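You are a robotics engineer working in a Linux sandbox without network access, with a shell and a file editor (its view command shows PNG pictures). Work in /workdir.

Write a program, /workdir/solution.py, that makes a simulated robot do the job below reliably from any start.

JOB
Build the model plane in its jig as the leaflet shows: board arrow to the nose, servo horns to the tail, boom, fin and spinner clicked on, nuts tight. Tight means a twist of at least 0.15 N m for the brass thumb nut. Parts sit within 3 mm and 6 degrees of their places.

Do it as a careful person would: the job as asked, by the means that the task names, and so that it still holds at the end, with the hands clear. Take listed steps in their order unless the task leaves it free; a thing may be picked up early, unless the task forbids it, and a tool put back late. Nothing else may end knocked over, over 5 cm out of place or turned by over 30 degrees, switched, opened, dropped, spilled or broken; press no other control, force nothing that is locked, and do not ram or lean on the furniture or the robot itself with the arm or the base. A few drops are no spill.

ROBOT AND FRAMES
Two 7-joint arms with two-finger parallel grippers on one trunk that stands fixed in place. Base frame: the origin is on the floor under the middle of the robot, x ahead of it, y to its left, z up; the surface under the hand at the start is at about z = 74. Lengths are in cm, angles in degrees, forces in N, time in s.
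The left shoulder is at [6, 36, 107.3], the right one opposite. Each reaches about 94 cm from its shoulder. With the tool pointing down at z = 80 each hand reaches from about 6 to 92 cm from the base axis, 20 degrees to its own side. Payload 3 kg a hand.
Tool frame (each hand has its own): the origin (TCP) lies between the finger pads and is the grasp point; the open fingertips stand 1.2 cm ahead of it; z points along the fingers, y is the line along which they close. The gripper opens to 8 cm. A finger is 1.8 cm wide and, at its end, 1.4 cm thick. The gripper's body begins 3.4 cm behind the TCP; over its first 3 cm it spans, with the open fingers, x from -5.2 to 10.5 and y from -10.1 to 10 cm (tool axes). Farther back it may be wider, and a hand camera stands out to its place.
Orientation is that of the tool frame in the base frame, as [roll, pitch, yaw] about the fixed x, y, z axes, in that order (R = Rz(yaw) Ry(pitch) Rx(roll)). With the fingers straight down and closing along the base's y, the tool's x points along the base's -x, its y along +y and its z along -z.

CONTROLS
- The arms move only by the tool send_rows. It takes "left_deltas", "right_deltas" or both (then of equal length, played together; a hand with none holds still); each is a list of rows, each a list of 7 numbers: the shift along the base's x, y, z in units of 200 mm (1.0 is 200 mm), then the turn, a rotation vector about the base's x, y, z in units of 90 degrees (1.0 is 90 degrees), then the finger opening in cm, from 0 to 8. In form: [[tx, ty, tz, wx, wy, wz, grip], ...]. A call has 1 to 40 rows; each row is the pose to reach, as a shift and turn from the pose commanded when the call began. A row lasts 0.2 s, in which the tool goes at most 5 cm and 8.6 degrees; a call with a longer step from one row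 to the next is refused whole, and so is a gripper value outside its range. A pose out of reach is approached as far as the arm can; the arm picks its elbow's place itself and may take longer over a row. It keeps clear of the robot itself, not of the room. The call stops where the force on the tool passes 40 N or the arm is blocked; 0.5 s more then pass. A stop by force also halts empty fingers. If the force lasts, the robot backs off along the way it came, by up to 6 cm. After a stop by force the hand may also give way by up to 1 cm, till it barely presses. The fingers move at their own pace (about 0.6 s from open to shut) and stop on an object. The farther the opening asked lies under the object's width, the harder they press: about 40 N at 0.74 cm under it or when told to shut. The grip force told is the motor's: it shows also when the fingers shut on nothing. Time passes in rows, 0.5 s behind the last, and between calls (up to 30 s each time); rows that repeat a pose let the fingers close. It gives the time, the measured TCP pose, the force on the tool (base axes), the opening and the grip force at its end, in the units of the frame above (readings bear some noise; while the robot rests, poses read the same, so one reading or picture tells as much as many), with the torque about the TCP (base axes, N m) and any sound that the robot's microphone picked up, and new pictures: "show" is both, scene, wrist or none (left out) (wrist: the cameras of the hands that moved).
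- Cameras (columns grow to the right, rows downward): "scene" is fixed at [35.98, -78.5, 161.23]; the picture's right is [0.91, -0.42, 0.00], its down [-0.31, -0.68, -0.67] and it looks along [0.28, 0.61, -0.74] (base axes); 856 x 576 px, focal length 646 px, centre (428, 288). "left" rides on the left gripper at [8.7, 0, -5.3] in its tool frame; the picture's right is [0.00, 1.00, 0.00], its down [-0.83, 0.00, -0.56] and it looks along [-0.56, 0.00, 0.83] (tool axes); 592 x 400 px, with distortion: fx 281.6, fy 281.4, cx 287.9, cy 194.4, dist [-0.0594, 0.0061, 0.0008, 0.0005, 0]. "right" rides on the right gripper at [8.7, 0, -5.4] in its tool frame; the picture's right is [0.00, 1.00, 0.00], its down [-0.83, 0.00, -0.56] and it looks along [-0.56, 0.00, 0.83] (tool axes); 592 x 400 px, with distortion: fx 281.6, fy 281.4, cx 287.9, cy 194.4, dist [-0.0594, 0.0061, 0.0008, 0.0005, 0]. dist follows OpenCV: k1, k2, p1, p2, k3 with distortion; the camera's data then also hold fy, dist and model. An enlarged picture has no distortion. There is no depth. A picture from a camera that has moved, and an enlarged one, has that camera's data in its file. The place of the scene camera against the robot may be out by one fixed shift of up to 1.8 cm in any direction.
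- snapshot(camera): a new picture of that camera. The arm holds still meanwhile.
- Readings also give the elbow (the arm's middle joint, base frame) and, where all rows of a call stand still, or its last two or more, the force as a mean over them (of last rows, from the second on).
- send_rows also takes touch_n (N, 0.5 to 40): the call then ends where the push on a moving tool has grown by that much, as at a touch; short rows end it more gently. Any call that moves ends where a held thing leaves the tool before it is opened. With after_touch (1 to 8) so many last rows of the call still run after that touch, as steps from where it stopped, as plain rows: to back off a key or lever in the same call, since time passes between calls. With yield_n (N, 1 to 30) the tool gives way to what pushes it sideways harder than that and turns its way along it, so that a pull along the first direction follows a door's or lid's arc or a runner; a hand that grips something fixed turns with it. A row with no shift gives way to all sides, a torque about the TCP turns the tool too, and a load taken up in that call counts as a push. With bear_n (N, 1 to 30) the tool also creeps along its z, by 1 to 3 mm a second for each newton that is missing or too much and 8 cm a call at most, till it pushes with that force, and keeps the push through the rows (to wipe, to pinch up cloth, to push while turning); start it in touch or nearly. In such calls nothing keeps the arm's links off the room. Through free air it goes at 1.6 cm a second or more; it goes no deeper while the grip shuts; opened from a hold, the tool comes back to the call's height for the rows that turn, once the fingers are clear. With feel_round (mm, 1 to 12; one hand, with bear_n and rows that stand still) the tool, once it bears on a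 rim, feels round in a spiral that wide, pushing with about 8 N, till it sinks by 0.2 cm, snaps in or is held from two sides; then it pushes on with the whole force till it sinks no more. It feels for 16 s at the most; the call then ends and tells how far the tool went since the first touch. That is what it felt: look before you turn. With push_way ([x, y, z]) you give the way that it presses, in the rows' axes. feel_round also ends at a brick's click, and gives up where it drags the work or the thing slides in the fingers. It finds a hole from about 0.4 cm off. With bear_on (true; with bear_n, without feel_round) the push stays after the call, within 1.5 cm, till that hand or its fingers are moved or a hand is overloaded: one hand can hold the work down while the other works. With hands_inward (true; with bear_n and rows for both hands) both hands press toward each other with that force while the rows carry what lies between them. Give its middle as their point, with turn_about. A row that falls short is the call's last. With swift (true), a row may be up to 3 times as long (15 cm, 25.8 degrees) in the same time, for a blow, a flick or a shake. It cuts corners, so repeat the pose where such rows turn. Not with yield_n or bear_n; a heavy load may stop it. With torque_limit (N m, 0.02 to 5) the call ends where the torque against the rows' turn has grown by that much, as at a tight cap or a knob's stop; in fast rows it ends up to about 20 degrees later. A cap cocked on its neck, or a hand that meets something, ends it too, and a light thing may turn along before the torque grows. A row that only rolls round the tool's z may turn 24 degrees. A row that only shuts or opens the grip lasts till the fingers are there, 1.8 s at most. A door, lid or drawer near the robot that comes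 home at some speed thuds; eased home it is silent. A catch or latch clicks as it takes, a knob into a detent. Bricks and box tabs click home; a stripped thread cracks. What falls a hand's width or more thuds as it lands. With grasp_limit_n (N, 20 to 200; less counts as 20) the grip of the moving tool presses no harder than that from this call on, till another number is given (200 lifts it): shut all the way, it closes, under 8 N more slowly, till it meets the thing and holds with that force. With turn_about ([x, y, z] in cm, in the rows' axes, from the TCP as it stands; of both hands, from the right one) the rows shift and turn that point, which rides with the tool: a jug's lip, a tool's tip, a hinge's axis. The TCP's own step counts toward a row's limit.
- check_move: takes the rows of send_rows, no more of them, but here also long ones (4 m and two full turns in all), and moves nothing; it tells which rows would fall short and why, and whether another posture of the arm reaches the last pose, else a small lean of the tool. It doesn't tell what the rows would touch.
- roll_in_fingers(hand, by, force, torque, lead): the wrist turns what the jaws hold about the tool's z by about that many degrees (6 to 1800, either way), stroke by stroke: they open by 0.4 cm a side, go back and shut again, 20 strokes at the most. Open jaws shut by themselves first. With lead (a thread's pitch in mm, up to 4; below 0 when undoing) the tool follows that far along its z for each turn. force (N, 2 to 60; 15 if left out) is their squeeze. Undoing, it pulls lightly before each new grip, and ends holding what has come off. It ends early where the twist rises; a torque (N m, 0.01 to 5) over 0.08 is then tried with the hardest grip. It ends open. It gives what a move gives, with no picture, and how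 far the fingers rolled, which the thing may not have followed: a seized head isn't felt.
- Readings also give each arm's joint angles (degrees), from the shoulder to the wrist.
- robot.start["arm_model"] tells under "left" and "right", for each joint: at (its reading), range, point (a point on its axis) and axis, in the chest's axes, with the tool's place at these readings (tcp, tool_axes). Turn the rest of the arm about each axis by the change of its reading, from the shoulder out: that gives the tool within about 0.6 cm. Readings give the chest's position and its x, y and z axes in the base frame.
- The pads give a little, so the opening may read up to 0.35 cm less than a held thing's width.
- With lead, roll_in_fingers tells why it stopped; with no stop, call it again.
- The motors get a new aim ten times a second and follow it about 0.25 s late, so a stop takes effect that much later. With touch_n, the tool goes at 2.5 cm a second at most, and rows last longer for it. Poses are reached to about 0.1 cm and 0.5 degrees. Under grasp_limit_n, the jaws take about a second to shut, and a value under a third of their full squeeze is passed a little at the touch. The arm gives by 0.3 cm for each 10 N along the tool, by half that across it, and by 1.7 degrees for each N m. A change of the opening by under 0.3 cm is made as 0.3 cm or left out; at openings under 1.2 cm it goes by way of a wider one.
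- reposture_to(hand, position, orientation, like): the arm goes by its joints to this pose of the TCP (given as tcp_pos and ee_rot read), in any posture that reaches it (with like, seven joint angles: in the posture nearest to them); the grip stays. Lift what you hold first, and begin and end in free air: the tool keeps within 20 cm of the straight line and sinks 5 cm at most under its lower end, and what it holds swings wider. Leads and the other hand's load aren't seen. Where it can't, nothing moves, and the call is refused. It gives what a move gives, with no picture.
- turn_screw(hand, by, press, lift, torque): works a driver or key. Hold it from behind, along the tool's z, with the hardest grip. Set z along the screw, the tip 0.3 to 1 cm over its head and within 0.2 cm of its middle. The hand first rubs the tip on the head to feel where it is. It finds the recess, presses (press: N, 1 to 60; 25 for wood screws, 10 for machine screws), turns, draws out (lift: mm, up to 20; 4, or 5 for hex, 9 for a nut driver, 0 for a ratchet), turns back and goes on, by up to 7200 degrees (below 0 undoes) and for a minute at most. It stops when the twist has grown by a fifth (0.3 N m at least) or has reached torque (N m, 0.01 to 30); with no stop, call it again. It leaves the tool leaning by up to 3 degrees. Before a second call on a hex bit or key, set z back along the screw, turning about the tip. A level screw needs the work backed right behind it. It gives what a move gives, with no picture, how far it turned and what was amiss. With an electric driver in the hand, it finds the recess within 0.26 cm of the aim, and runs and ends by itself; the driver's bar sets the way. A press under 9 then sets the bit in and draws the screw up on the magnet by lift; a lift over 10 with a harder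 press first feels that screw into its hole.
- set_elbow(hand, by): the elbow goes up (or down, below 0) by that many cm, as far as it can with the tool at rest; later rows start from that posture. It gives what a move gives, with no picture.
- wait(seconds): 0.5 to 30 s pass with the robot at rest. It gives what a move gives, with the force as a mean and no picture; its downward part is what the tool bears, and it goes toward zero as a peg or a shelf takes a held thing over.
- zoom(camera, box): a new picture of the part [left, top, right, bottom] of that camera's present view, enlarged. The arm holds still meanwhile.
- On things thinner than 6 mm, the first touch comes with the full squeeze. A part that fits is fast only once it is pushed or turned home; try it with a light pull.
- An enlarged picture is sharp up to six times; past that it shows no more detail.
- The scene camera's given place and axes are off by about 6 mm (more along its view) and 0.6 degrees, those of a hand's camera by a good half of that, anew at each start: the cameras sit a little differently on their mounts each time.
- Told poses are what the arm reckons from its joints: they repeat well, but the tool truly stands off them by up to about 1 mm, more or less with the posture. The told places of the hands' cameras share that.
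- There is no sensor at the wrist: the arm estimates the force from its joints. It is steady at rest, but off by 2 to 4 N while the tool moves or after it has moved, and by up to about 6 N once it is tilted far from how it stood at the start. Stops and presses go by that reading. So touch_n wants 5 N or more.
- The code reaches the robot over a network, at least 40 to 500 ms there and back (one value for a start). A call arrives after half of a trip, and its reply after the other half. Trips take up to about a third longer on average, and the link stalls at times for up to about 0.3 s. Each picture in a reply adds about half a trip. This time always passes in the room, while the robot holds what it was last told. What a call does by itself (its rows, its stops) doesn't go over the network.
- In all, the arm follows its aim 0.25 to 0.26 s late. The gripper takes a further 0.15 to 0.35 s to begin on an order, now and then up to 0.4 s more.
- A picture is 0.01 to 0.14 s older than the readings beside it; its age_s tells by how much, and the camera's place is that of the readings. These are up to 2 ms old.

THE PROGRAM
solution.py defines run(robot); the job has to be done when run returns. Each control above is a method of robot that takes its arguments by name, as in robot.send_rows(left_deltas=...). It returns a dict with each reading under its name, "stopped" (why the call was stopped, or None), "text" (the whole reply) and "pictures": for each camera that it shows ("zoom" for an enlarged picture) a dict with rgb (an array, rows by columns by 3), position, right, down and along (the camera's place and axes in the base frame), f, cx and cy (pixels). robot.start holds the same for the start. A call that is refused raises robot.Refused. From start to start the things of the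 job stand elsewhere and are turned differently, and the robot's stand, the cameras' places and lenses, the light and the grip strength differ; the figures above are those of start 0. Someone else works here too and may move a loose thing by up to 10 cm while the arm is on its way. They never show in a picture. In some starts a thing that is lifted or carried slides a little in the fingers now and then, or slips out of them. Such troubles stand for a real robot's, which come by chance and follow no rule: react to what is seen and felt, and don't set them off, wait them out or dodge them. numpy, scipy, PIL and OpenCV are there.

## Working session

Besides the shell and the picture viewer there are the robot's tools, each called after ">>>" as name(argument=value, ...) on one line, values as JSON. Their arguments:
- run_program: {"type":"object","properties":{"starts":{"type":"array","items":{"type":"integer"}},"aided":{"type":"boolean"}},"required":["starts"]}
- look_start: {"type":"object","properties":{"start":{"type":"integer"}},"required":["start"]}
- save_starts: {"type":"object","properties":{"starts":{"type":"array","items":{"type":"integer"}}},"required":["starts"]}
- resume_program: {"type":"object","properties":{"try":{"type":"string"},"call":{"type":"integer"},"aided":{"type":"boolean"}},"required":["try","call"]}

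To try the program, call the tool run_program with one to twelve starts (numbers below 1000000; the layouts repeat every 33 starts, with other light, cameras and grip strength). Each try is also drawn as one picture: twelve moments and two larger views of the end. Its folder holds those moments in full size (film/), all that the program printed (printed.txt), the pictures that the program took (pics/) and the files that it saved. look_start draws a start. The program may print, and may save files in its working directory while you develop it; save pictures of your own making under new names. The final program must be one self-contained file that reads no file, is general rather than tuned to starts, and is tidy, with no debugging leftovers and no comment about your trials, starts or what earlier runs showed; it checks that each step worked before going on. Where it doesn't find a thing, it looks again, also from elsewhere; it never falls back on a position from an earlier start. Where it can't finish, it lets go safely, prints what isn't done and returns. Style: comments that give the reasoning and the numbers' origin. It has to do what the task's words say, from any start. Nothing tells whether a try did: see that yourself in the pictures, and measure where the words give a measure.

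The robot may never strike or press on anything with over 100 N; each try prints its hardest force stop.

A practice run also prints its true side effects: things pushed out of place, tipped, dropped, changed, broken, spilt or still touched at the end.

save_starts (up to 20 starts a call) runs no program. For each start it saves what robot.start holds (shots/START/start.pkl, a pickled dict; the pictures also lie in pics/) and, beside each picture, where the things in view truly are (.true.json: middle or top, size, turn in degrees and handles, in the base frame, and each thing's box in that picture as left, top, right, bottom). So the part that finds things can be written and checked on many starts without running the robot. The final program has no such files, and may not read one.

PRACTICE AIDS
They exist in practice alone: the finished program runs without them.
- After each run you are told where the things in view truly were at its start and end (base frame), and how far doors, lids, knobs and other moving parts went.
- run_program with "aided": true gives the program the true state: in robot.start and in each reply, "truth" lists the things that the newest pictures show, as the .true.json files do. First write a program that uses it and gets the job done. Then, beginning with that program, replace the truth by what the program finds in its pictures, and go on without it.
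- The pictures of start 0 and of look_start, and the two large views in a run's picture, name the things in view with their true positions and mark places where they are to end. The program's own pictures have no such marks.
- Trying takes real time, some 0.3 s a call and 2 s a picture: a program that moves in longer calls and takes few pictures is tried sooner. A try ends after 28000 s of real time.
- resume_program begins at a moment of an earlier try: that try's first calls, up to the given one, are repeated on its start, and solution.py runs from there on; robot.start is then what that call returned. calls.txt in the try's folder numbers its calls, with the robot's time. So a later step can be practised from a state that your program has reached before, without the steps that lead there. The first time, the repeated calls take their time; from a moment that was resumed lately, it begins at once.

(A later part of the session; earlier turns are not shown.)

```bash
cd /workdir; sed -n 300,545p src/i_plan.py; cat src/g_grip.py
```

```text
    def blocked(self, way, veer=0):
        return np.linalg.norm(way) > self.free[round((np.degrees(np.arctan2(way[1], way[0])) + veer) / 5) % 72]

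    def gain(self, way):
        """How much better the place at the end of that shift is; nothing if the part can't slide there."""
        return 0 if self.blocked(way) else self.here - self.cost(way)

    def risk(self, way):
        """A part that is pushed may veer by some 10 degrees: the cost of what it would then run into."""
        return 0.7 * sum(self.blocked(way, veer) for veer in (-10, -5, 5, 10))


def moves(kind, take, put):
    """The moves from one station to another, about in the order of their cost."""
    bounds = [(grip.cost + take.leans(grip).min() + put.leans(grip).min(), grip) for grip in kind.grips]
    waiting = []
    for bound, grip in sorted((b for b in bounds if b[0] < np.inf), key=lambda b: b[0]):
        # What a grip costs beyond this bound is seldom under 0.5.
        while waiting and waiting[0].cost < bound + 0.5:
            yield heapq.heappop(waiting)
        for arm in take.arms:
            if arm in put.arms and grip.costs.min() < np.inf:
                for taken in take.stances(grip, arm):
                    for move in (Move(arm, grip, take, taken, put, left) for left in put.stances(grip, arm)):
                        if move.cost < np.inf:
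                            heapq.heappush(waiting, move)
    yield from sorted(waiting)


class Planner(Bench):
    def __init__(self, robot):
        super().__init__(robot)
        self.steps, self.failed, self.touches, spare = leaflet_steps(), [], [], list(self.parts)
        for step in self.steps:
            step.part = spare.pop([part.kind for part in spare].index(step.kind))

    def target(self, step):
        """Where the step's part belongs, and the way out from there."""
        base = self.plane if step.on is None else step.on.part.T if step.on.part.mounted else self.target(step.on)[0]
        return base @ step.place, base[:3, :3] @ step.out

    def coming(self, steps):
        """The parts of those steps that are still to do, as they will stand."""
        return [(step.kind.shape, self.target(step)[0]) for step in steps if not step.part.mounted]

    def source(self, part, T, obstacles, margins=TAKING):
        return Station(self, [T @ S for S in part.kind.alike], obstacles, margins)

    def seat(self, step, obstacles, short=0.0):
        """The station at the step's place, or `short` of it for a grip that can't go the whole way."""
        T, out = self.target(step)
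        return Station(self, [shift(*short * out) @ T @ S for S in step.kind.alike], obstacles, LEAVING,
                       (step.lead + 1 - short) * out, step, short)

    def surroundings(self, step):
        """The things round the step's part as they will stand at its turn."""
        earlier = [other for other in self.steps[:self.steps.index(step)] if not other.part.mounted]
        return Obstacles(self.plane, self.things(step.part, *[other.part for other in earlier]) + self.coming(earlier))

    def seats(self, step):
        """The step's seat, and one short of it where pegs or a pocket would hold the part there."""
        then, holds = self.surroundings(step), step.lead > 1.05 and not step.level
        return [self.seat(step, then, short) for short in (0, 0.55)[:1 + holds]]

    def spots(self, part, obstacles):
        """Free places on the table, away from the plane as it will be: two in easy reach of both arms, one of each."""
        things = Obstacles(self.plane, obstacles.things + self.coming(self.steps))
        spots = apply(self.plane, [(x, y, 0) for x in range(-52, 46, 2) for y in np.arange(part.shape.radius - 38, 20, 2)])
        free = cKDTree(things.points[:, :2]).query(spots[:, :2])[0] - part.shape.radius
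        spots, costs = spots[free > 2], np.maximum(9 - free[free > 2], 0) / 2
        away = np.linalg.norm(spots - part.T[:3, 3], axis=1)
        each = []
        for arm in self.arms:
            reach, apart = (np.linalg.norm((spots - point)[:, :2], axis=1)
                            for point in (arm.chain.shoulder, self.other(arm).parking[:3, 3]))
            each.append(np.maximum(reach - 62, 0) / 8 + np.maximum(42 - reach, 0) / 6 + np.maximum(32 - apart, 0) / 3)
        chosen = []
        for awkward in (np.max(each, 0), np.max(each, 0), *each):
            chosen += itertools.islice((spot for spot in spots[np.argsort(costs + awkward + away / 60)]
                                        if all(np.linalg.norm(spot - other) > 12 for other in chosen)), 1)
        return chosen

    def stops(self, part, obstacles):
        """Stations on the table, for each way that the part can lie.  The hand can turn a part by some 85 degrees
        between two stops, so the part may also be left on an edge, to rock the last 14 degrees by itself."""
        stations, table = [], self.plane[2, 3]
        for spot in self.spots(part, obstacles):
            for rest in part.kind.rests:
                centred = shift(*-apply(rest, part.shape.middle)[:2]) @ rest
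                tilts = [turn(axis, 14 * s) for axis in (X, Y) for s in SIDES]
                for count, rocks in ((18, [np.eye(4)]), (8, tilts))[:1 + (rest[2, :3] @ part.T[2, :3] < 0.7)]:
                    poses = [part.kind.grounded(shift(*spot) @ S @ rock @ centred, table)
                             for S in spins(count) for rock in rocks]
                    stations.append(Station(self, poses, obstacles, LEAVING[:1]))
        return stations

    def onward(self, part, take, via, seats, count, limit):
        """The first move of a way to one of the seats by `count` of the stops, whose last move costs under the limit."""
        if not count:
            for seat in seats:
                cheap = itertools.takewhile(lambda move: move.cost < limit, moves(part.kind, take, seat))
                sound = (move for move in cheap if move.cost + 3 * move.grip.cost < limit)
                for move in itertools.islice(sound, 12):
                    if move.works(self):
                        return move
            return None
        for stop in via:
            # A move that leaves the part lying on the same side is only worth it before one that turns it over.
            alike = [other for other in via if other.poses[0][2, :3] @ take.poses[0][2, :3] > 0.99]
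            tried, further = [take.poses[0]], [other for other in via if stop not in alike or other not in alike]
            for move in itertools.islice(moves(part.kind, take, stop), 80):
                if len(tried) < 6 and time.process_time() < self.patience \
                        and not any(part.kind.same(move.goal, goal, 1, 50) for goal in tried) and move.works(self):
                    tried.append(move.goal)
                    # The part won't lie just as planned, so the hand must have the wider margin at its last stop.
                    there = self.source(part, part.kind.settled(move.goal, self.plane[2, 3]),
                                        (stop if count > 1 else seats[0]).obstacles, TAKING[:count])
                    if self.onward(part, there, further, seats, count - 1, limit):
                        return move
        return None

    def ways(self, part, obstacles, seats, tries):
        """The first move toward one of the seats, for the first of these (stops, limit) pairs that has one, or None."""
        take, via = self.source(part, part.T, obstacles), self.stops(part, obstacles)
        for count, limit in tries:
            self.patience = time.process_time() + 2 * limit + 5
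            move = self.onward(part, take, via, seats, count, limit)
            if move:
                return move
        return None

    def plan(self, step):
        """The next move for the step's part, as things will stand at the step's turn, or None.
        A stop on the table is worth it where it leads to a much better hold."""
        return self.ways(step.part, self.surroundings(step), self.seats(step), ((0, 5), (1, 5), (0, 14), (1, 14), (2, 14)))

    def clearing(self, step, room=0.2):
        """A move that takes the step's part from its place now, best to where it can be mounted from, or None.
        If it has to be a push, that leaves the hand so much `room`."""
        part, now = step.part, self.obstacles(step.part)
        take = self.source(part, part.T, now)
        # What lies upside down is best turned onto its side.
        via = sorted(self.stops(part, now), key=lambda stop: part.T[2, 2] < -0.7 and abs(stop.poses[0][2, 2]) > 0.5)

        def new(move):
            return not any(part.kind.same(move.goal, T, 5, 50) for T in (part.T, *part.earlier))

        best = (move for stop in via for move in itertools.islice(filter(new, moves(part.kind, take, stop)), 12))
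        anywhere = next((move for move in best if move.works(self)), None)
        if anywhere:
            return self.ways(part, now, self.seats(step), ((1, 5), (1, 14))) or anywhere
        return self.drag(part, take) or part.rolls and self.push(part, 0.1, Nip) or self.push(part, room)

    def endangered(self, step):
        """Whether the step's part lies where the plane will grow, or where it will be out of the hand's way by then."""
        ahead = self.coming(self.steps[:self.steps.index(step)])
        return Obstacles(self.plane, ahead).gap(step.kind.shape, step.part.T) < 1.5 or not self.plan(step)

    def drag(self, part, take):
        """A way to draw a part that no grip can lift to where the hand has room and reach for it, or None."""
        places, ways = Places(self, part), np.vstack([ring(0, 0, 0, r, 24) for r in (3, 6, 9, 13, 17)])
        gains = np.array([places.gain(way) - np.linalg.norm(way) / 15 for way in ways])
        goals = [shift(*ways[k]) for k in np.argsort(-gains) if gains[k] > 0.5]
        self.patience = time.process_time() + 60
        # The better half of the places is worth a search through all the pinches.
        half = len(goals) // 2
        for some in filter(None, (goals[:half:1 + half // 15], goals[half::1 + half // 10])):
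            for grip in part.kind.pinches(part.T[2, :3]) if time.process_time() < self.patience else ():
                for arm in take.arms if take.leans(grip).min() < np.inf and grip.costs.min() < np.inf else ():
                    for move in (Drag(arm, grip, take, taken) for taken in take.stances(grip, arm)[:2]):
                        for goal in some:
                            move.goal = goal @ move.source
                            if move.works(self):
                                return move
        return None

    def push(self, part, wanted, manner=Push):
        """A way to push a part to a better place with the `wanted` room to spare, or None.  That room is often a narrow
        one among the numbers: many guesses are strewn over their ranges, then the better ones are varied ever less."""
        places, random, count = Places(self, part), self.random, len(manner.LOW)
        take = self.source(part, part.T, self.obstacles(part))
        empty = Obstacles(self.plane, take.obstacles.things, 0.8).around(places.middle, 36)
        full = empty.beside(part.shape, part.T).around(places.middle, 24)

        def worth(room):
            return 12 * room + 1.5 * (room > wanted)

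        def rated(arm, side, numbers, bar):
            push = manner(arm, part, take, side, numbers)
            way = (push.goal - push.source)[:3, 3]
            gain, least = places.gain(way), 0.6
            base = min(gain, 5) - push.cost - places.risk(way) if gain > 0.2 * places.here else -np.inf
            for margin in push.margins(empty, full) if base > -np.inf else ():
                least = min(least, margin)
                if base + worth(least) < bar:
                    break
            return base + worth(least), least, push

        guesses = []
        for arm, side in itertools.product(take.arms, (X, -X, Y, -Y)):
            strewn = random.uniform(manner.LOW, manner.HIGH, (manner.GUESSES, count))
            guesses += heapq.nlargest(8, (rated(arm, side, numbers, -25) for numbers in strewn))
        for keep, step in ((48, 0.12), (28, 0.06), (16, 0.03), (12, 0.015), (8, 0.01), (6, 0.005)):
            guesses = heapq.nlargest(keep, (guess for guess in guesses if guess[0] > -np.inf))
            for k, _ in itertools.product(range(len(guesses)), range(90)):
                merit, _, push = guesses[k]
                varied = push.numbers + step * manner.STRIDE * random.normal(size=count) * (random.random(count) < 0.5)
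                varied[1:] = np.clip(varied, manner.LOW, manner.HIGH)[1:]
                guesses[k] = max(guesses[k], rated(push.arm, push.side, varied, merit))
        self.log("  pushes", [(round(m, 1), round(l, 2)) for m, l, _ in sorted(guesses, reverse=True)[:5]])
        return next((push for _, least, push in sorted(guesses, reverse=True) if least > wanted and push.works(self)), None)

    def second_grip(self, step):
        """A move that takes the step's part where it stands, not quite home, with room to push it on."""
        part, (T, out), obstacles = step.part, self.target(step), self.obstacles(step.part)
        proud = (part.T - T)[:3, 3] @ out
        for short in (0, 0.15, 0.55) if proud > 0.8 else (0, 0.15):
            seat = self.seat(step, obstacles, short)
            for move in itertools.islice((m for m in moves(part.kind, seat, seat) if m.source is m.goal), 12):
                if move.works(self):
                    move.source = shift(*(proud - short) * out) @ move.goal
                    return move
        return None

    def blocker(self, step, staying, room):
        """The step of the loose part that is most in the way of the hand at this step's part, or None."""
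        near = {other: other.part.T for other in self.steps if other is not step and other not in staying
                and not other.part.mounted and other.part.T is not None
                and np.linalg.norm((other.part.T - step.part.T)[:3, 3]) < 20 + other.kind.shape.radius}
        for other in near:
            other.part.T = None
        move = near and self.clearing(step, room)
        for other, T in near.items():
            other.part.T = T
        if not move:
            return None
        tools, poses = move.swept()
        gaps = {}
        for other, T in near.items():
            thing = Obstacles(self.plane, [(other.kind.shape, T)])
            gaps[other] = min(*(min(thing.hand_gaps(tool, move.opening)) for tool in tools),
                              *(thing.gap(step.kind.shape, place) for place in poses))
        return min(gaps, key=gaps.get) if min(gaps.values()) < 2 else None


# ----------------------------------------------------------------------------------------------
# Grips, and the room that the hand needs for them.
# ----------------------------------------------------------------------------------------------

class Front:
    """How far ahead along z a shape reaches over each point of the xy plane, when it is grown by a margin."""

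    def __init__(self, shape, grown, cell):
        self.cell, self.low = cell, shape.points.min(0)[:2] - grown - 2 * cell
        self.high, self.most = shape.points.max(0)[:2] + grown + 2 * cell, shape.points[:, 2].max() + grown
        xy = np.stack(np.meshgrid(*map(np.arange, self.low, self.high + cell, (cell, cell)), indexing="ij"), -1)
        self.z = np.full(xy.shape[:2], -np.inf, np.float32)
        for solid in shape.solids:
            rise = np.where(np.abs(solid.planes[:, 2]) < 1e-6, 1e-6, solid.planes[:, 2])
            meets = (grown - solid.planes[:, 3] - xy @ solid.planes[:, :2].T) / rise
            ahead, behind = meets[..., rise > 0].min(2), meets[..., rise < 0].max(2)
            self.z = np.where(ahead > behind, np.maximum(self.z, ahead), self.z)
        self.z[[0, -1]] = self.z[:, [0, -1]] = -np.inf

    def travel(self, x, y, z, sideways, most):
        """How far the shape can go along z, up to `most`, before it meets a point: for each shift along x."""
        near = (y > self.low[1]) & (y < self.high[1]) & (z < most + self.most) \
            & (x > self.low[0] + sideways[0]) & (x < self.high[0] + sideways[-1])
        i = np.clip(((x[near] - sideways[:, None] - self.low[0]) / self.cell + 0.5).astype(int), 0, len(self.z) - 1)
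        j = ((y[near] - self.low[1]) / self.cell + 0.5).astype(int)
        return (z[near] - self.z[i, j]).min(1, initial=most + 1)


class Margin:
    """The gaps to keep: from each open pad to the part, from the fingers and from the body to all else."""

    def __init__(self, pads, tips, body, cost):
        self.pads, self.tips, self.body, self.cost = pads, tips, body, cost

    @cached_property
    def fronts(self):
        return Front(FINGER, self.tips, 0.02), Front(PALM, self.body, 0.15)

    def travel(self, points, width, sideways, most, give=0.17):
        """How far the tool can go along its z among these points, while its fingers are free to open, and to
        squeeze till the pads have given."""
        x, y, z = points[points[:, 2] > -24].T
        beside = np.abs(y) - np.clip(np.abs(y) - 0.7, width / 2 - give, width / 2 + self.pads)
        finger, palm = self.fronts
        return np.minimum(finger.travel(x, beside, z, sideways, most), palm.travel(x, y, z, sideways, most))


# A part on the table is known to about 1 mm; in the fuselage, the part itself guides the hand.
TAKING = Margin(0.6, 0.3, 1.0, 0), Margin(0.3, 0.12, 0.5, 1.5)
LEAVING = Margin(0.35, 0.17, 0.8, 0), Margin(0.12, 0.08, 0.4, 1.0)
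OWN = Margin(0.5, 0.1, 0.5, 0)


class Grip:
    """The tool's axes on a site of a part.  T is the tool's pose in the part's frame with the TCP midway between the
    site's faces; from there it may be shifted `sideways` (tool x) and `deeper` (tool z), at the `costs` of that grid.
    Where the pads stand askew to the faces, they need more `width` than the part's `thickness`."""

    def __init__(self, shape, site, T):
        axis, self.bounds, self.cost = site
        self.shape, self.axis, self.T, self.thickness = shape, axis, T, np.ptp(self.bounds[axis])
        wide, _, deep = np.abs(T[:3, :3].T) @ (np.ptp(self.bounds, axis=1) * (np.arange(3) != axis)) / 2
        self.askew = abs(T[axis, 1]) < 0.999
        self.sideways = np.linspace(-0.5, 0.5, 5) if self.askew else np.linspace(-1, 1, 15) * (wide + 0.3)
        self.deeper = np.arange(-deep - 0.9, deep + 0.3, 0.05)

    @cached_property
    def faces(self):
        """Points a mm apart on each of the two faces, in the tool's frame."""
        spans = [np.linspace(a, b, 2 + int((b - a) / 0.1) if b > a else 1) for a, b in self.bounds]
        return apply(inv(self.T), [np.stack(np.meshgrid(*spans[:self.axis], face, *spans[self.axis + 1:]), -1).reshape(-1, 3)
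                                   for face in self.bounds[self.axis]])

    @cached_property
    def width(self):
        between_pads = np.abs(self.faces[..., 0]) < 1.05 + self.sideways[-1]
        return 2 * np.abs(self.faces[between_pads, 1]).max(initial=self.thickness / 2)

    @cached_property
    def costs(self):
        sizes = np.delete(np.ptp(self.bounds, axis=1), self.axis)
        # The pad is 1.8 cm square and ends 1.2 cm ahead of the TCP; its outer mm isn't counted on.
        covered = np.min([(np.abs(x - self.sideways[:, None]) < 0.78).astype(float)
                          @ (np.abs(z[:, None] - self.deeper - 0.3) < 0.8) for x, _, z in self.faces.transpose(0, 2, 1)], 0)
        share = covered / self.faces.shape[1] / np.prod(np.minimum(1.6 / np.maximum(sizes, 1e-3), 1))
        costs = 3 * (1 - np.minimum(share, 1)) ** 2 + 0.25 * np.abs(self.sideways)[:, None] + 0.1 * np.abs(self.deeper + 0.3)
        free = OWN.travel(apply(inv(self.T), self.shape.cloud), self.width, self.sideways, self.deeper[-1], -OWN.tips - 0.04)
        return np.where((share > 0.28) & (self.deeper < free[:, None]) & (self.width < 7.4), self.cost + costs, np.inf)

    def at(self, index):
        i, j = np.unravel_index(index, self.costs.shape)
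        return self.T @ shift(self.sideways[i], 0, self.deeper[j])

    def crowding(self, T, points, table, margins):
        """Over the grid of shifts: the cost of the widest margin that fits, when the part has the pose T."""
        tool, costs = T @ self.T, np.full(self.costs.shape, np.inf)
        height = tool[2, 3] - table + tool[2, 0] * self.sideways[:, None] + tool[2, 2] * self.deeper
        local = None
        for margin in reversed(margins):
            tips = (FINGER.points + (0, self.width / 2 + margin.pads, 0)) * np.array([[(1, 1, 1)], [(1, -1, 1)]])
            lowest = min((tips @ tool[2, :3]).min() - min(margin.tips, 0.17),
                         (PALM.points @ tool[2, :3]).min() - margin.body)
            fits = (height + lowest > 0) & np.isfinite(self.costs)
            if not fits.any():
                break
            local = (points - tool[:3, 3].astype(np.float32)) @ tool[:3, :3].astype(np.float32) if local is None else local
            free = margin.travel(local, self.width, self.sideways, self.deeper[-1])
            costs[fits & (self.deeper < free[:, None])] = margin.cost
        return costs
```

```bash
cd /workdir; cat /tmp/j.py; cat dev/top.py; cat dev/final.py; ls runs | tail -30; cat runs/053_start57/printed.txt 2>/dev/null | head -30
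```

```text
exec(open('/workdir/dev/top.py').read())
b=state('052_start28',221); st=b.steps[8]; p=st.part
for ang in range(30,48,2):
    T=b.plane@shift(.5,-.1,8.85)@turn(Y,-ang)@shift(0,0,-.55); print(ang,round(b.obstacles(p).gap(p.shape,T),2),round(apply(T,p.shape.points)[:,2].min()-b.plane[2,3]-FLOOR,2),end='; ')
p.T=b.plane@shift(.5,-.1,8.85)@turn(Y,-40)@shift(0,0,-.55); ob=b.obstacles(p)
for M in (TAKING,LEAVING,(Margin(.2,.05,.4,2),),(Margin(.12,.0,.4,2),)):
    take=b.source(p,p.T,ob,M); print()
    for g in BOARD.grips:
        if take.leans(g).min()<np.inf and g.costs.min()<np.inf:
            for a in b.arms:
                S=take.stances(g,a)
                if S: c=g.costs+S[0].crowding; print(a.side[0],g.axis,'%.1f'%(c.min()+S[0].cost),(inv(b.plane)@S[0].T@g.T)[:3,2],g.at(c.argmin())[:3,3])
import sys; sys.argv=['x']; exec(open('/workdir/dev/g2.py').read())
def top(b,name='view/a.png',extra=(),box=(-35,35,-20,35),s=14):
    im=np.full(((box[3]-box[2])*s,(box[1]-box[0])*s,3),255,np.uint8)
    P=np.vstack([apply(inv(b.plane)@T,sh.cloud) for sh,T in b.things()+list(extra)])
    P=P[np.argsort(P[:,2])]
    u,v=((P[:,0]-box[0])*s).astype(int),((box[3]-P[:,1])*s).astype(int); c=cv2.applyColorMap(np.uint8(np.clip(P[:,2]*18,0,255))[None],cv2.COLORMAP_JET)[0]
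    k=(u>=0)&(v>=0)&(u<im.shape[1]-1)&(v<im.shape[0]-1)
    for i,j in ((0,0),(0,1),(1,0),(1,1)): im[v[k]+i,u[k]+j]=c[k]
    for x in range(box[0],box[1],5): cv2.putText(im,str(x),((x-box[0])*s,12),0,.4,(0,0,0)); cv2.line(im,((x-box[0])*s,0),((x-box[0])*s,2000),(200,200,200))
    for y in range(box[2],box[3],5): cv2.putText(im,str(y),(0,(box[3]-y)*s),0,.4,(0,0,0)); cv2.line(im,(0,(box[3]-y)*s),(2000,(box[3]-y)*s),(200,200,200))
    cv2.imwrite(name,im)
def state(r,n):
    global Job
    J,Job=Job,Sim; b=bench_of(r); Job=J; b.t=time.time(); b.lines=[]; b.notes=[]; b.verbose=True; b.n=0
    S=[S for S in pickle.load(open(rundir(r)+'/states.pkl','rb')) if S['n']<=n and all(T is not None for T in S['parts'])][-1]
    for p,T,m in zip(b.parts,S['parts'],S['mounted']): p.T,p.mounted=T,m
    return b
"the final solution.py: the sources without their logging"
import glob,re,ast,builtins,sys
s=open('/workdir/dev/head.py').read()+''.join(open(f).read() for f in sorted(glob.glob('/workdir/src/*.py')))+open('/workdir/dev/tail.py').read()
s=s.replace('''    def log(self, *words):
        print(*words)

''','').replace('''
    def checkpoint(self):
        pass
''','')
s=''.join(l for l in s.splitlines(True) if not re.match(r'\s*self\.(log|checkpoint)\(',l))
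assert 'self.log' not in s and 'checkpoint' not in s
tree=ast.parse(s)
# unused locals, unused definitions, unknown names
for f in ast.walk(tree):
    if isinstance(f,ast.FunctionDef):
        st={n.id for n in ast.walk(f) if isinstance(n,ast.Name) and isinstance(n.ctx,ast.Store)}|{a.arg for a in f.args.args}
        ld={n.id for n in ast.walk(f) if isinstance(n,ast.Name) and isinstance(n.ctx,ast.Load)}
        if st-ld-{'_','self'}: print('unused in',f.name,st-ld-{'_','self'})
loads={n.id for n in ast.walk(tree) if isinstance(n,ast.Name) and isinstance(n.ctx,ast.Load)}
attrs={n.attr for n in ast.walk(tree) if isinstance(n,ast.Attribute) and isinstance(n.ctx,ast.Load)}
defs={n.name for n in ast.walk(tree) if isinstance(n,(ast.FunctionDef,ast.ClassDef))}
stores={n.id for n in ast.walk(tree) if isinstance(n,ast.Name) and isinstance(n.ctx,ast.Store)}
astores={n.attr for n in ast.walk(tree) if isinstance(n,ast.Attribute) and isinstance(n.ctx,ast.Store)}
args={n.arg for n in ast.walk(tree) if isinstance(n,ast.arg)}|{n.name for n in ast.walk(tree) if isinstance(n,ast.ExceptHandler)}
imports={(a.asname or a.name) for n in ast.walk(tree) if isinstance(n,(ast.Import,ast.ImportFrom)) for a in n.names}
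print('never used:',{d for d in (defs|stores|imports)-loads-attrs if not d.startswith('__')}-{'run','_'},'attributes:',astores-attrs)
print('unknown:',loads-defs-stores-args-imports-set(dir(builtins)))
print(len(s.splitlines()),'lines, longest',max(map(len,s.splitlines())))
open(sys.argv[1] if len(sys.argv)>1 else '/workdir/solution.py','w').write(s)
047_start237
048_start203
049_start203
050_start203
051_start212
051_start23
051_start24
051_start25
051_start26
051_start269
051_start27
051_start28
051_start29
051_start30
051_start31
051_start32
052_start28
052_start31
053_start181
053_start183
053_start56
053_start57
053_start58
053_start59
053_start60
053_start61
053_start62
053_start63
053_start64
053_start65
board: it has slipped out of the fingers
The job can't be finished: the board lies where no hand can take it.
Not mounted: board, boom, tailplane, fin, red-tipped wing, green-tipped wing, bridge, thumb nut, thumb nut, motor, propeller, spinner.
```

```bash
cd /workdir; sed -n 1,40p solution.py; tail -25 solution.py; grep -n -E "^\s*#" solution.py | grep -v -- "-----" | sed -n 1,125p | cut -c1-170
```

```text
"""Builds the model plane in its jig, in the leaflet's order.

The hand cameras first take stock: they find the jig, the leaflet and the twenty parts by their colours and fit
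measured shapes to the edges in the pictures.  For each step an arm and a grip are then planned that have room both
where the part lies and where it goes; a part that lies awkwardly is first set down elsewhere, drawn or pushed out.
Each part is looked at again before it is gripped, in the fingers, and in its place.  Whatever is found moved,
or slips out, is searched for and taken anew.
"""

import heapq
import itertools
import time
from functools import cache, cached_property

import cv2
import numpy as np
from scipy.spatial import ConvexHull, cKDTree
from scipy.spatial.transform import Rotation

# ----------------------------------------------------------------------------------------------
# Poses and shapes.  Lengths are in cm, angles in degrees, poses are 4 x 4 matrices.
# ----------------------------------------------------------------------------------------------

X, Y, Z = np.eye(3)


def unit(v):
    v = np.asarray(v, float)
    return v / (np.linalg.norm(v, axis=-1, keepdims=True) + 1e-12)


def rotation(vector):
    """Rotation matrix of a rotation vector in radians."""
    return cv2.Rodrigues(np.asarray(vector, float))[0]


def spin(axis, angles):
    """Rotation matrices about one axis, for an array of angles in radians."""
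    K = np.cross(np.eye(3), axis)
    return np.eye(3) + np.sin(angles)[..., None, None] * K + (1 - np.cos(angles))[..., None, None] * (K @ K)
            if not step.part.mounted:
                self.advance(step, True)
        self.straighten(self.steps[-2])

    def finish(self):
        """Lets go of what is still held, takes the hands clear and tells what isn't done."""
        for arm in self.arms if self.plane is not None else ():
            try:
                self.lay_down(arm)
                self.park(arm)
            except Trouble as trouble:
                print(f"The {arm.side} hand isn't clear: {trouble}")
        left = [step.kind.name for step in self.steps if not step.part.mounted]
        print(f"Not mounted: {', '.join(left)}." if left else "The plane is built.")


def run(robot):
    job = Job(robot)
    try:
        job.take_stock()
        job.build()
    except (Trouble, Failure) as reason:
        print(f"The job can't be finished: {reason}.")
    finally:
        job.finish()
21:# Poses and shapes.  Lengths are in cm, angles in degrees, poses are 4 x 4 matrices.
174:        # Where another solid lies on one of its faces, an edge is a seam or a soft inner corner.
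180:        # Faces that meet at under 28 degrees stand for a curved surface: only its outline shows.
191:            # Steps by the powers of the plastic number fill a square without clumps.
237:# The kit.  All sizes were measured by fitting these shapes to enlarged pictures from several sides.
238:# The plane's frame has its origin on the table under the tray's middle, x to the nose, y to port.
239:# A part's own axes are the plane's when it is mounted; motor, propeller and spinner have z along the shaft.
357:    # Stations along a blade: radius, half chord, and how far the twist lifts one edge.
397:# The leaflet is an A3 sheet that leans back by 32 degrees on a stand; its origin is the middle of its foot.
399:# What may stand on the next bench, which begins 55 cm ahead of the tray's middle.
404:# Pictures, and fitting a shape's edges to them.
409:# Colours against the bare table's (which counts as grey of value 1): hue and its tolerance in degrees,
410:# then the spans of saturation and value.  Taken from the parts' pixels under different lights.
435:        # The told centre counts from the picture's corner, OpenCV from the first pixel's middle.
490:                    # What reaches behind the camera is cut off 1 cm ahead of it.
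505:        # The table's brightness varies with shadows: take the median over a third of a radian round each pixel.
510:        # A white part in the plane's shade is only brighter than that shade: what is left when spots under 3.3 cm go.
565:        # A peak counts by how far it stands over its flanks, which leaves out soft shadows.
573:        # Grain gives steps of under 1 grey level a pixel; from about 4 on, a step is surely an edge.
614:            # The shapes are right to about 0.15 mm, and no edge is found to better than a pixel.
625:                    # Errors along an edge go together: a picture is worth some 40 separate measurements.
627:                    # An outline that is 0.06 mm too wide all round shows just like one that is nearer.
638:        # A glimpse of a few edge points proves little: by chance, a fifth of them meet some edge.
662:# Finding things by their colours.
708:        # Open faces show their paint best, and a small patch of another paint tells more than its size.
789:# The parts: how each can lie, where it can be held, and where it goes.
906:# Large and distinct parts are looked for first, so that their pixels can't be taken for a smaller one's.
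960:# The arm's joints and the gripper's shape.
965:# The gripper in its tool frame, from the given figures and from pictures of it.  A finger is drawn from its pad outward.
1062:        # The elbow's bend follows from the distance alone, so it may come closer to its end than the others.
1064:        # With the wrist rolled over, joint 6 is kept above zero: from beyond, the robot often finds no way back.
1073:        # Where the arm lies in one plane, its elbow swings far for a tiny turn of joint 7: look closely there.
1092:# Keeping clear of things, and moving an arm.
1110:    # The wall behind the tail stands 65 cm or more from the tray's middle, the one behind the leaflet 45 cm.
1176:        # It waits high up by its own shoulder, where the other arm never needs to go.
1214:            # The jaws take a second to shut on whatever is still between them.
1250:            # Arm and trunk give by some 0.45 mm a newton, so the pose commanded is left that much deeper.
1301:# Grips, and the room that the hand needs for them.
1347:# A part on the table is known to about 1 mm; in the fuselage, the part itself guides the hand.
1381:        # The pad is 1.8 cm square and ends 1.2 cm ahead of the TCP; its outer mm isn't counted on.
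1412:# The bench: what stands where, and free moves between those things.
1446:        # The arm's balls are generous, and the fingertips end 1.2 cm ahead of the TCP.
1463:                # A thin blade mustn't get past the tray's floor between two steps, nor pass as only touching it.
1476:            # Far out, the arm can only rise by drawing in as well.
1531:        # The task gives the table's height; the jig stands before the robot with the nose to its right.
1584:            # The task gives the mounts' scatter, and that the table is level and at z = 74.
1592:                    # A camera that truly sits elsewhere shows the fuselage moved the other way.
1596:                    # The arm's own reckoning is off by some 0.6 mm and 0.08 degrees, differently in each posture.
1656:                # Colours tell the place; whether it is this part, and which way it lies, its edges tell better.
1666:                    # Its shaded end isn't white, so the colours don't tell which way it points.
1671:                    # Grey faces look much like the table, which can put the colours' guess over a cm off.
1691:        # Among these levels are the jig's foot and the tray's floor.
1703:# Choosing arm and grip for a part, and the stops on the table that it may need on its way.
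1706:# From this far back along the tool the camera sees a part at 37 degrees to the fingers.
1873:        # Coordinates along the push, across it and up from what the part lies on, under its middle.
1880:        # A part that is only caught by its upper third rolls aside, and a side that slants may tip it or ride up on it.
1889:        # The places on the way in, along and out lie 0.5 cm apart, lest a corner be missed between them.
1894:        # Most pushes don't fit, and a few places far apart show that soonest.
1899:        # Far out, the wrist comes down over the fuselage.
1931:        # The tip's end, an edge or a corner of it comes down on the part; the other finger has to stay off the table.
1947:    # Only a fifth of all yaws suit it.
1954:        # The range for `deeper` keeps the nose's tip under the pad, or it would duck out.  Rubber pads hold it
1955:        # without slipping while they stand less than 20 degrees askew.
1972:        # The gripper's body comes down to 4 cm over the table and reaches 10.3 cm to each side.
1990:            # In the tray, tall things stand all round; what counts there is whether the fingers fit between them.
1994:        # How far tall things reach into a circle of 12 cm, along each of six lines through its middle.
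2016:        # What a grip costs beyond this bound is seldom under 0.5.
2106:            # A move that leaves the part lying on the same side is only worth it before one that turns it over.
2113:                    # The part won't lie just as planned, so the hand must have the wider margin at its last stop.
2140:        # What lies upside down is best turned onto its side.
2163:        # The better half of the places is worth a search through all the pinches.
2244:# The job: taking parts, setting them down or in place, and checking each of these.
2247:# With fewer edge points than these in view, a part counts as hidden.
2256:        # Nothing on the bench is higher than the leaflet's 25 cm, so these moves need no map.
2340:            # The plane is in the camera's way, or a part in its place shows edge on: what was seen before has to do.
2346:            # A round part shows no turn about its axis.
2349:        # The slant of a small round part is hard to see, and matters little.
2379:        # Cardboard buckles under the jaws' full force.  Along its chord even their least limit, 20 N, dents it,
2380:        # which draws its holes together; jaws that are only asked for 0.35 cm less than its length press with 11 N.
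2383:        # The pads give by up to 0.35 cm, and a round part sinks into their grooves.
2386:        # Shutting centres the part between the pads and turns its faces square to them.
2470:                # The propeller's blade can stand between camera and spinner; from farther out it doesn't.
2479:                # It stands on the tips of its pegs, or only rubs on them.
2482:                    # A wing meets its second peg 2.9 cm after the first.
2484:            # A nut sinks 0.4 cm over the stud's tip before it meets the thread.
2521:            # What stopped short in the hand may still stand there, or may have dropped home since.
2530:        # Pegs and pockets leave less slant than a picture from above can tell.
2550:        # The task allows 0.3 cm; a picture tells the depth to about 0.1.
2590:        # A round part on its side rolls out from under a fingertip after a cm or so: that is the last resort.
2618:        # What doesn't go home when it is pushed on twice is lifted out and put in anew.
2627:        # Pushes are searched for at random, so a second search may find what the first one missed.
2686:            # The task allows 6 degrees; a picture tells the angle to about one.
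2690:            # The hand leans with the blade by 25 degrees at most; a blade that slants more needs a wider gap.
2702:            # From the boom on, the plane overhangs the table: first clear away what would be caught under it.
```

```bash
cd /workdir; for r in runs/053_*; do echo "== $r"; cat $r/printed.txt; done; mkdir -p /tmp/solo && cp solution.py /tmp/solo/ && cd /tmp/solo && python -c "import solution; print('imports alone:', callable(solution.run))"
```

```text
== runs/053_start181
board: it isn't where it was
The plane is built.
== runs/053_start183
motor: the right arm refused reposture_to: it found no way there; nothing moved
motor: the right arm refused reposture_to: it found no way there; nothing moved
The plane is built.
== runs/053_start56
board: it has slipped out of the fingers
board: it isn't where it was
boom: it has slipped out of the fingers
boom: it isn't where it was
spinner: it has moved a little
spinner: it has slipped out of the fingers
The plane is built.
== runs/053_start57
board: it has slipped out of the fingers
The job can't be finished: the board lies where no hand can take it.
Not mounted: board, boom, tailplane, fin, red-tipped wing, green-tipped wing, bridge, thumb nut, thumb nut, motor, propeller, spinner.
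== runs/053_start58
receiver: it has moved a little
receiver: it isn't where it was
spacer: it has slipped out of the fingers
red-tipped wing: it doesn't show in the fingers as it should
The plane is built.
== runs/053_start59
battery: it has slipped out of the fingers
bridge: it has slipped out of the fingers
The plane is built.
== runs/053_start60
boom: it has moved a little
boom: it has moved a little
The plane is built.
== runs/053_start61
fin: it isn't where it was
fin: it isn't where it was
fin: it isn't where it was
thumb nut: it isn't where it was
thumb nut: it has slipped out of the fingers
thumb nut: it has slipped out of the fingers
thumb nut: it has slipped out of the fingers
The plane is built.
== runs/053_start62
spacer: the hand touched something 0.7 cm early
spacer: the hand touched something 0.7 cm early
spacer: the hand touched something 0.7 cm early
spacer: the hand touched something 0.7 cm early
spacer: the hand touched something 0.7 cm early
spacer: the hand touched something 0.7 cm early
spacer: it doesn't show in its place
The plane is built.
== runs/053_start63
receiver: it has slipped out of the fingers
thumb nut: it has slipped out of the fingers
motor: it has slipped out of the fingers
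The plane is built.
== runs/053_start64
spacer: it doesn't show in the fingers as it should
spacer: it has slipped out of the fingers
The plane is built.
== runs/053_start65
The plane is built.
imports alone: True
```

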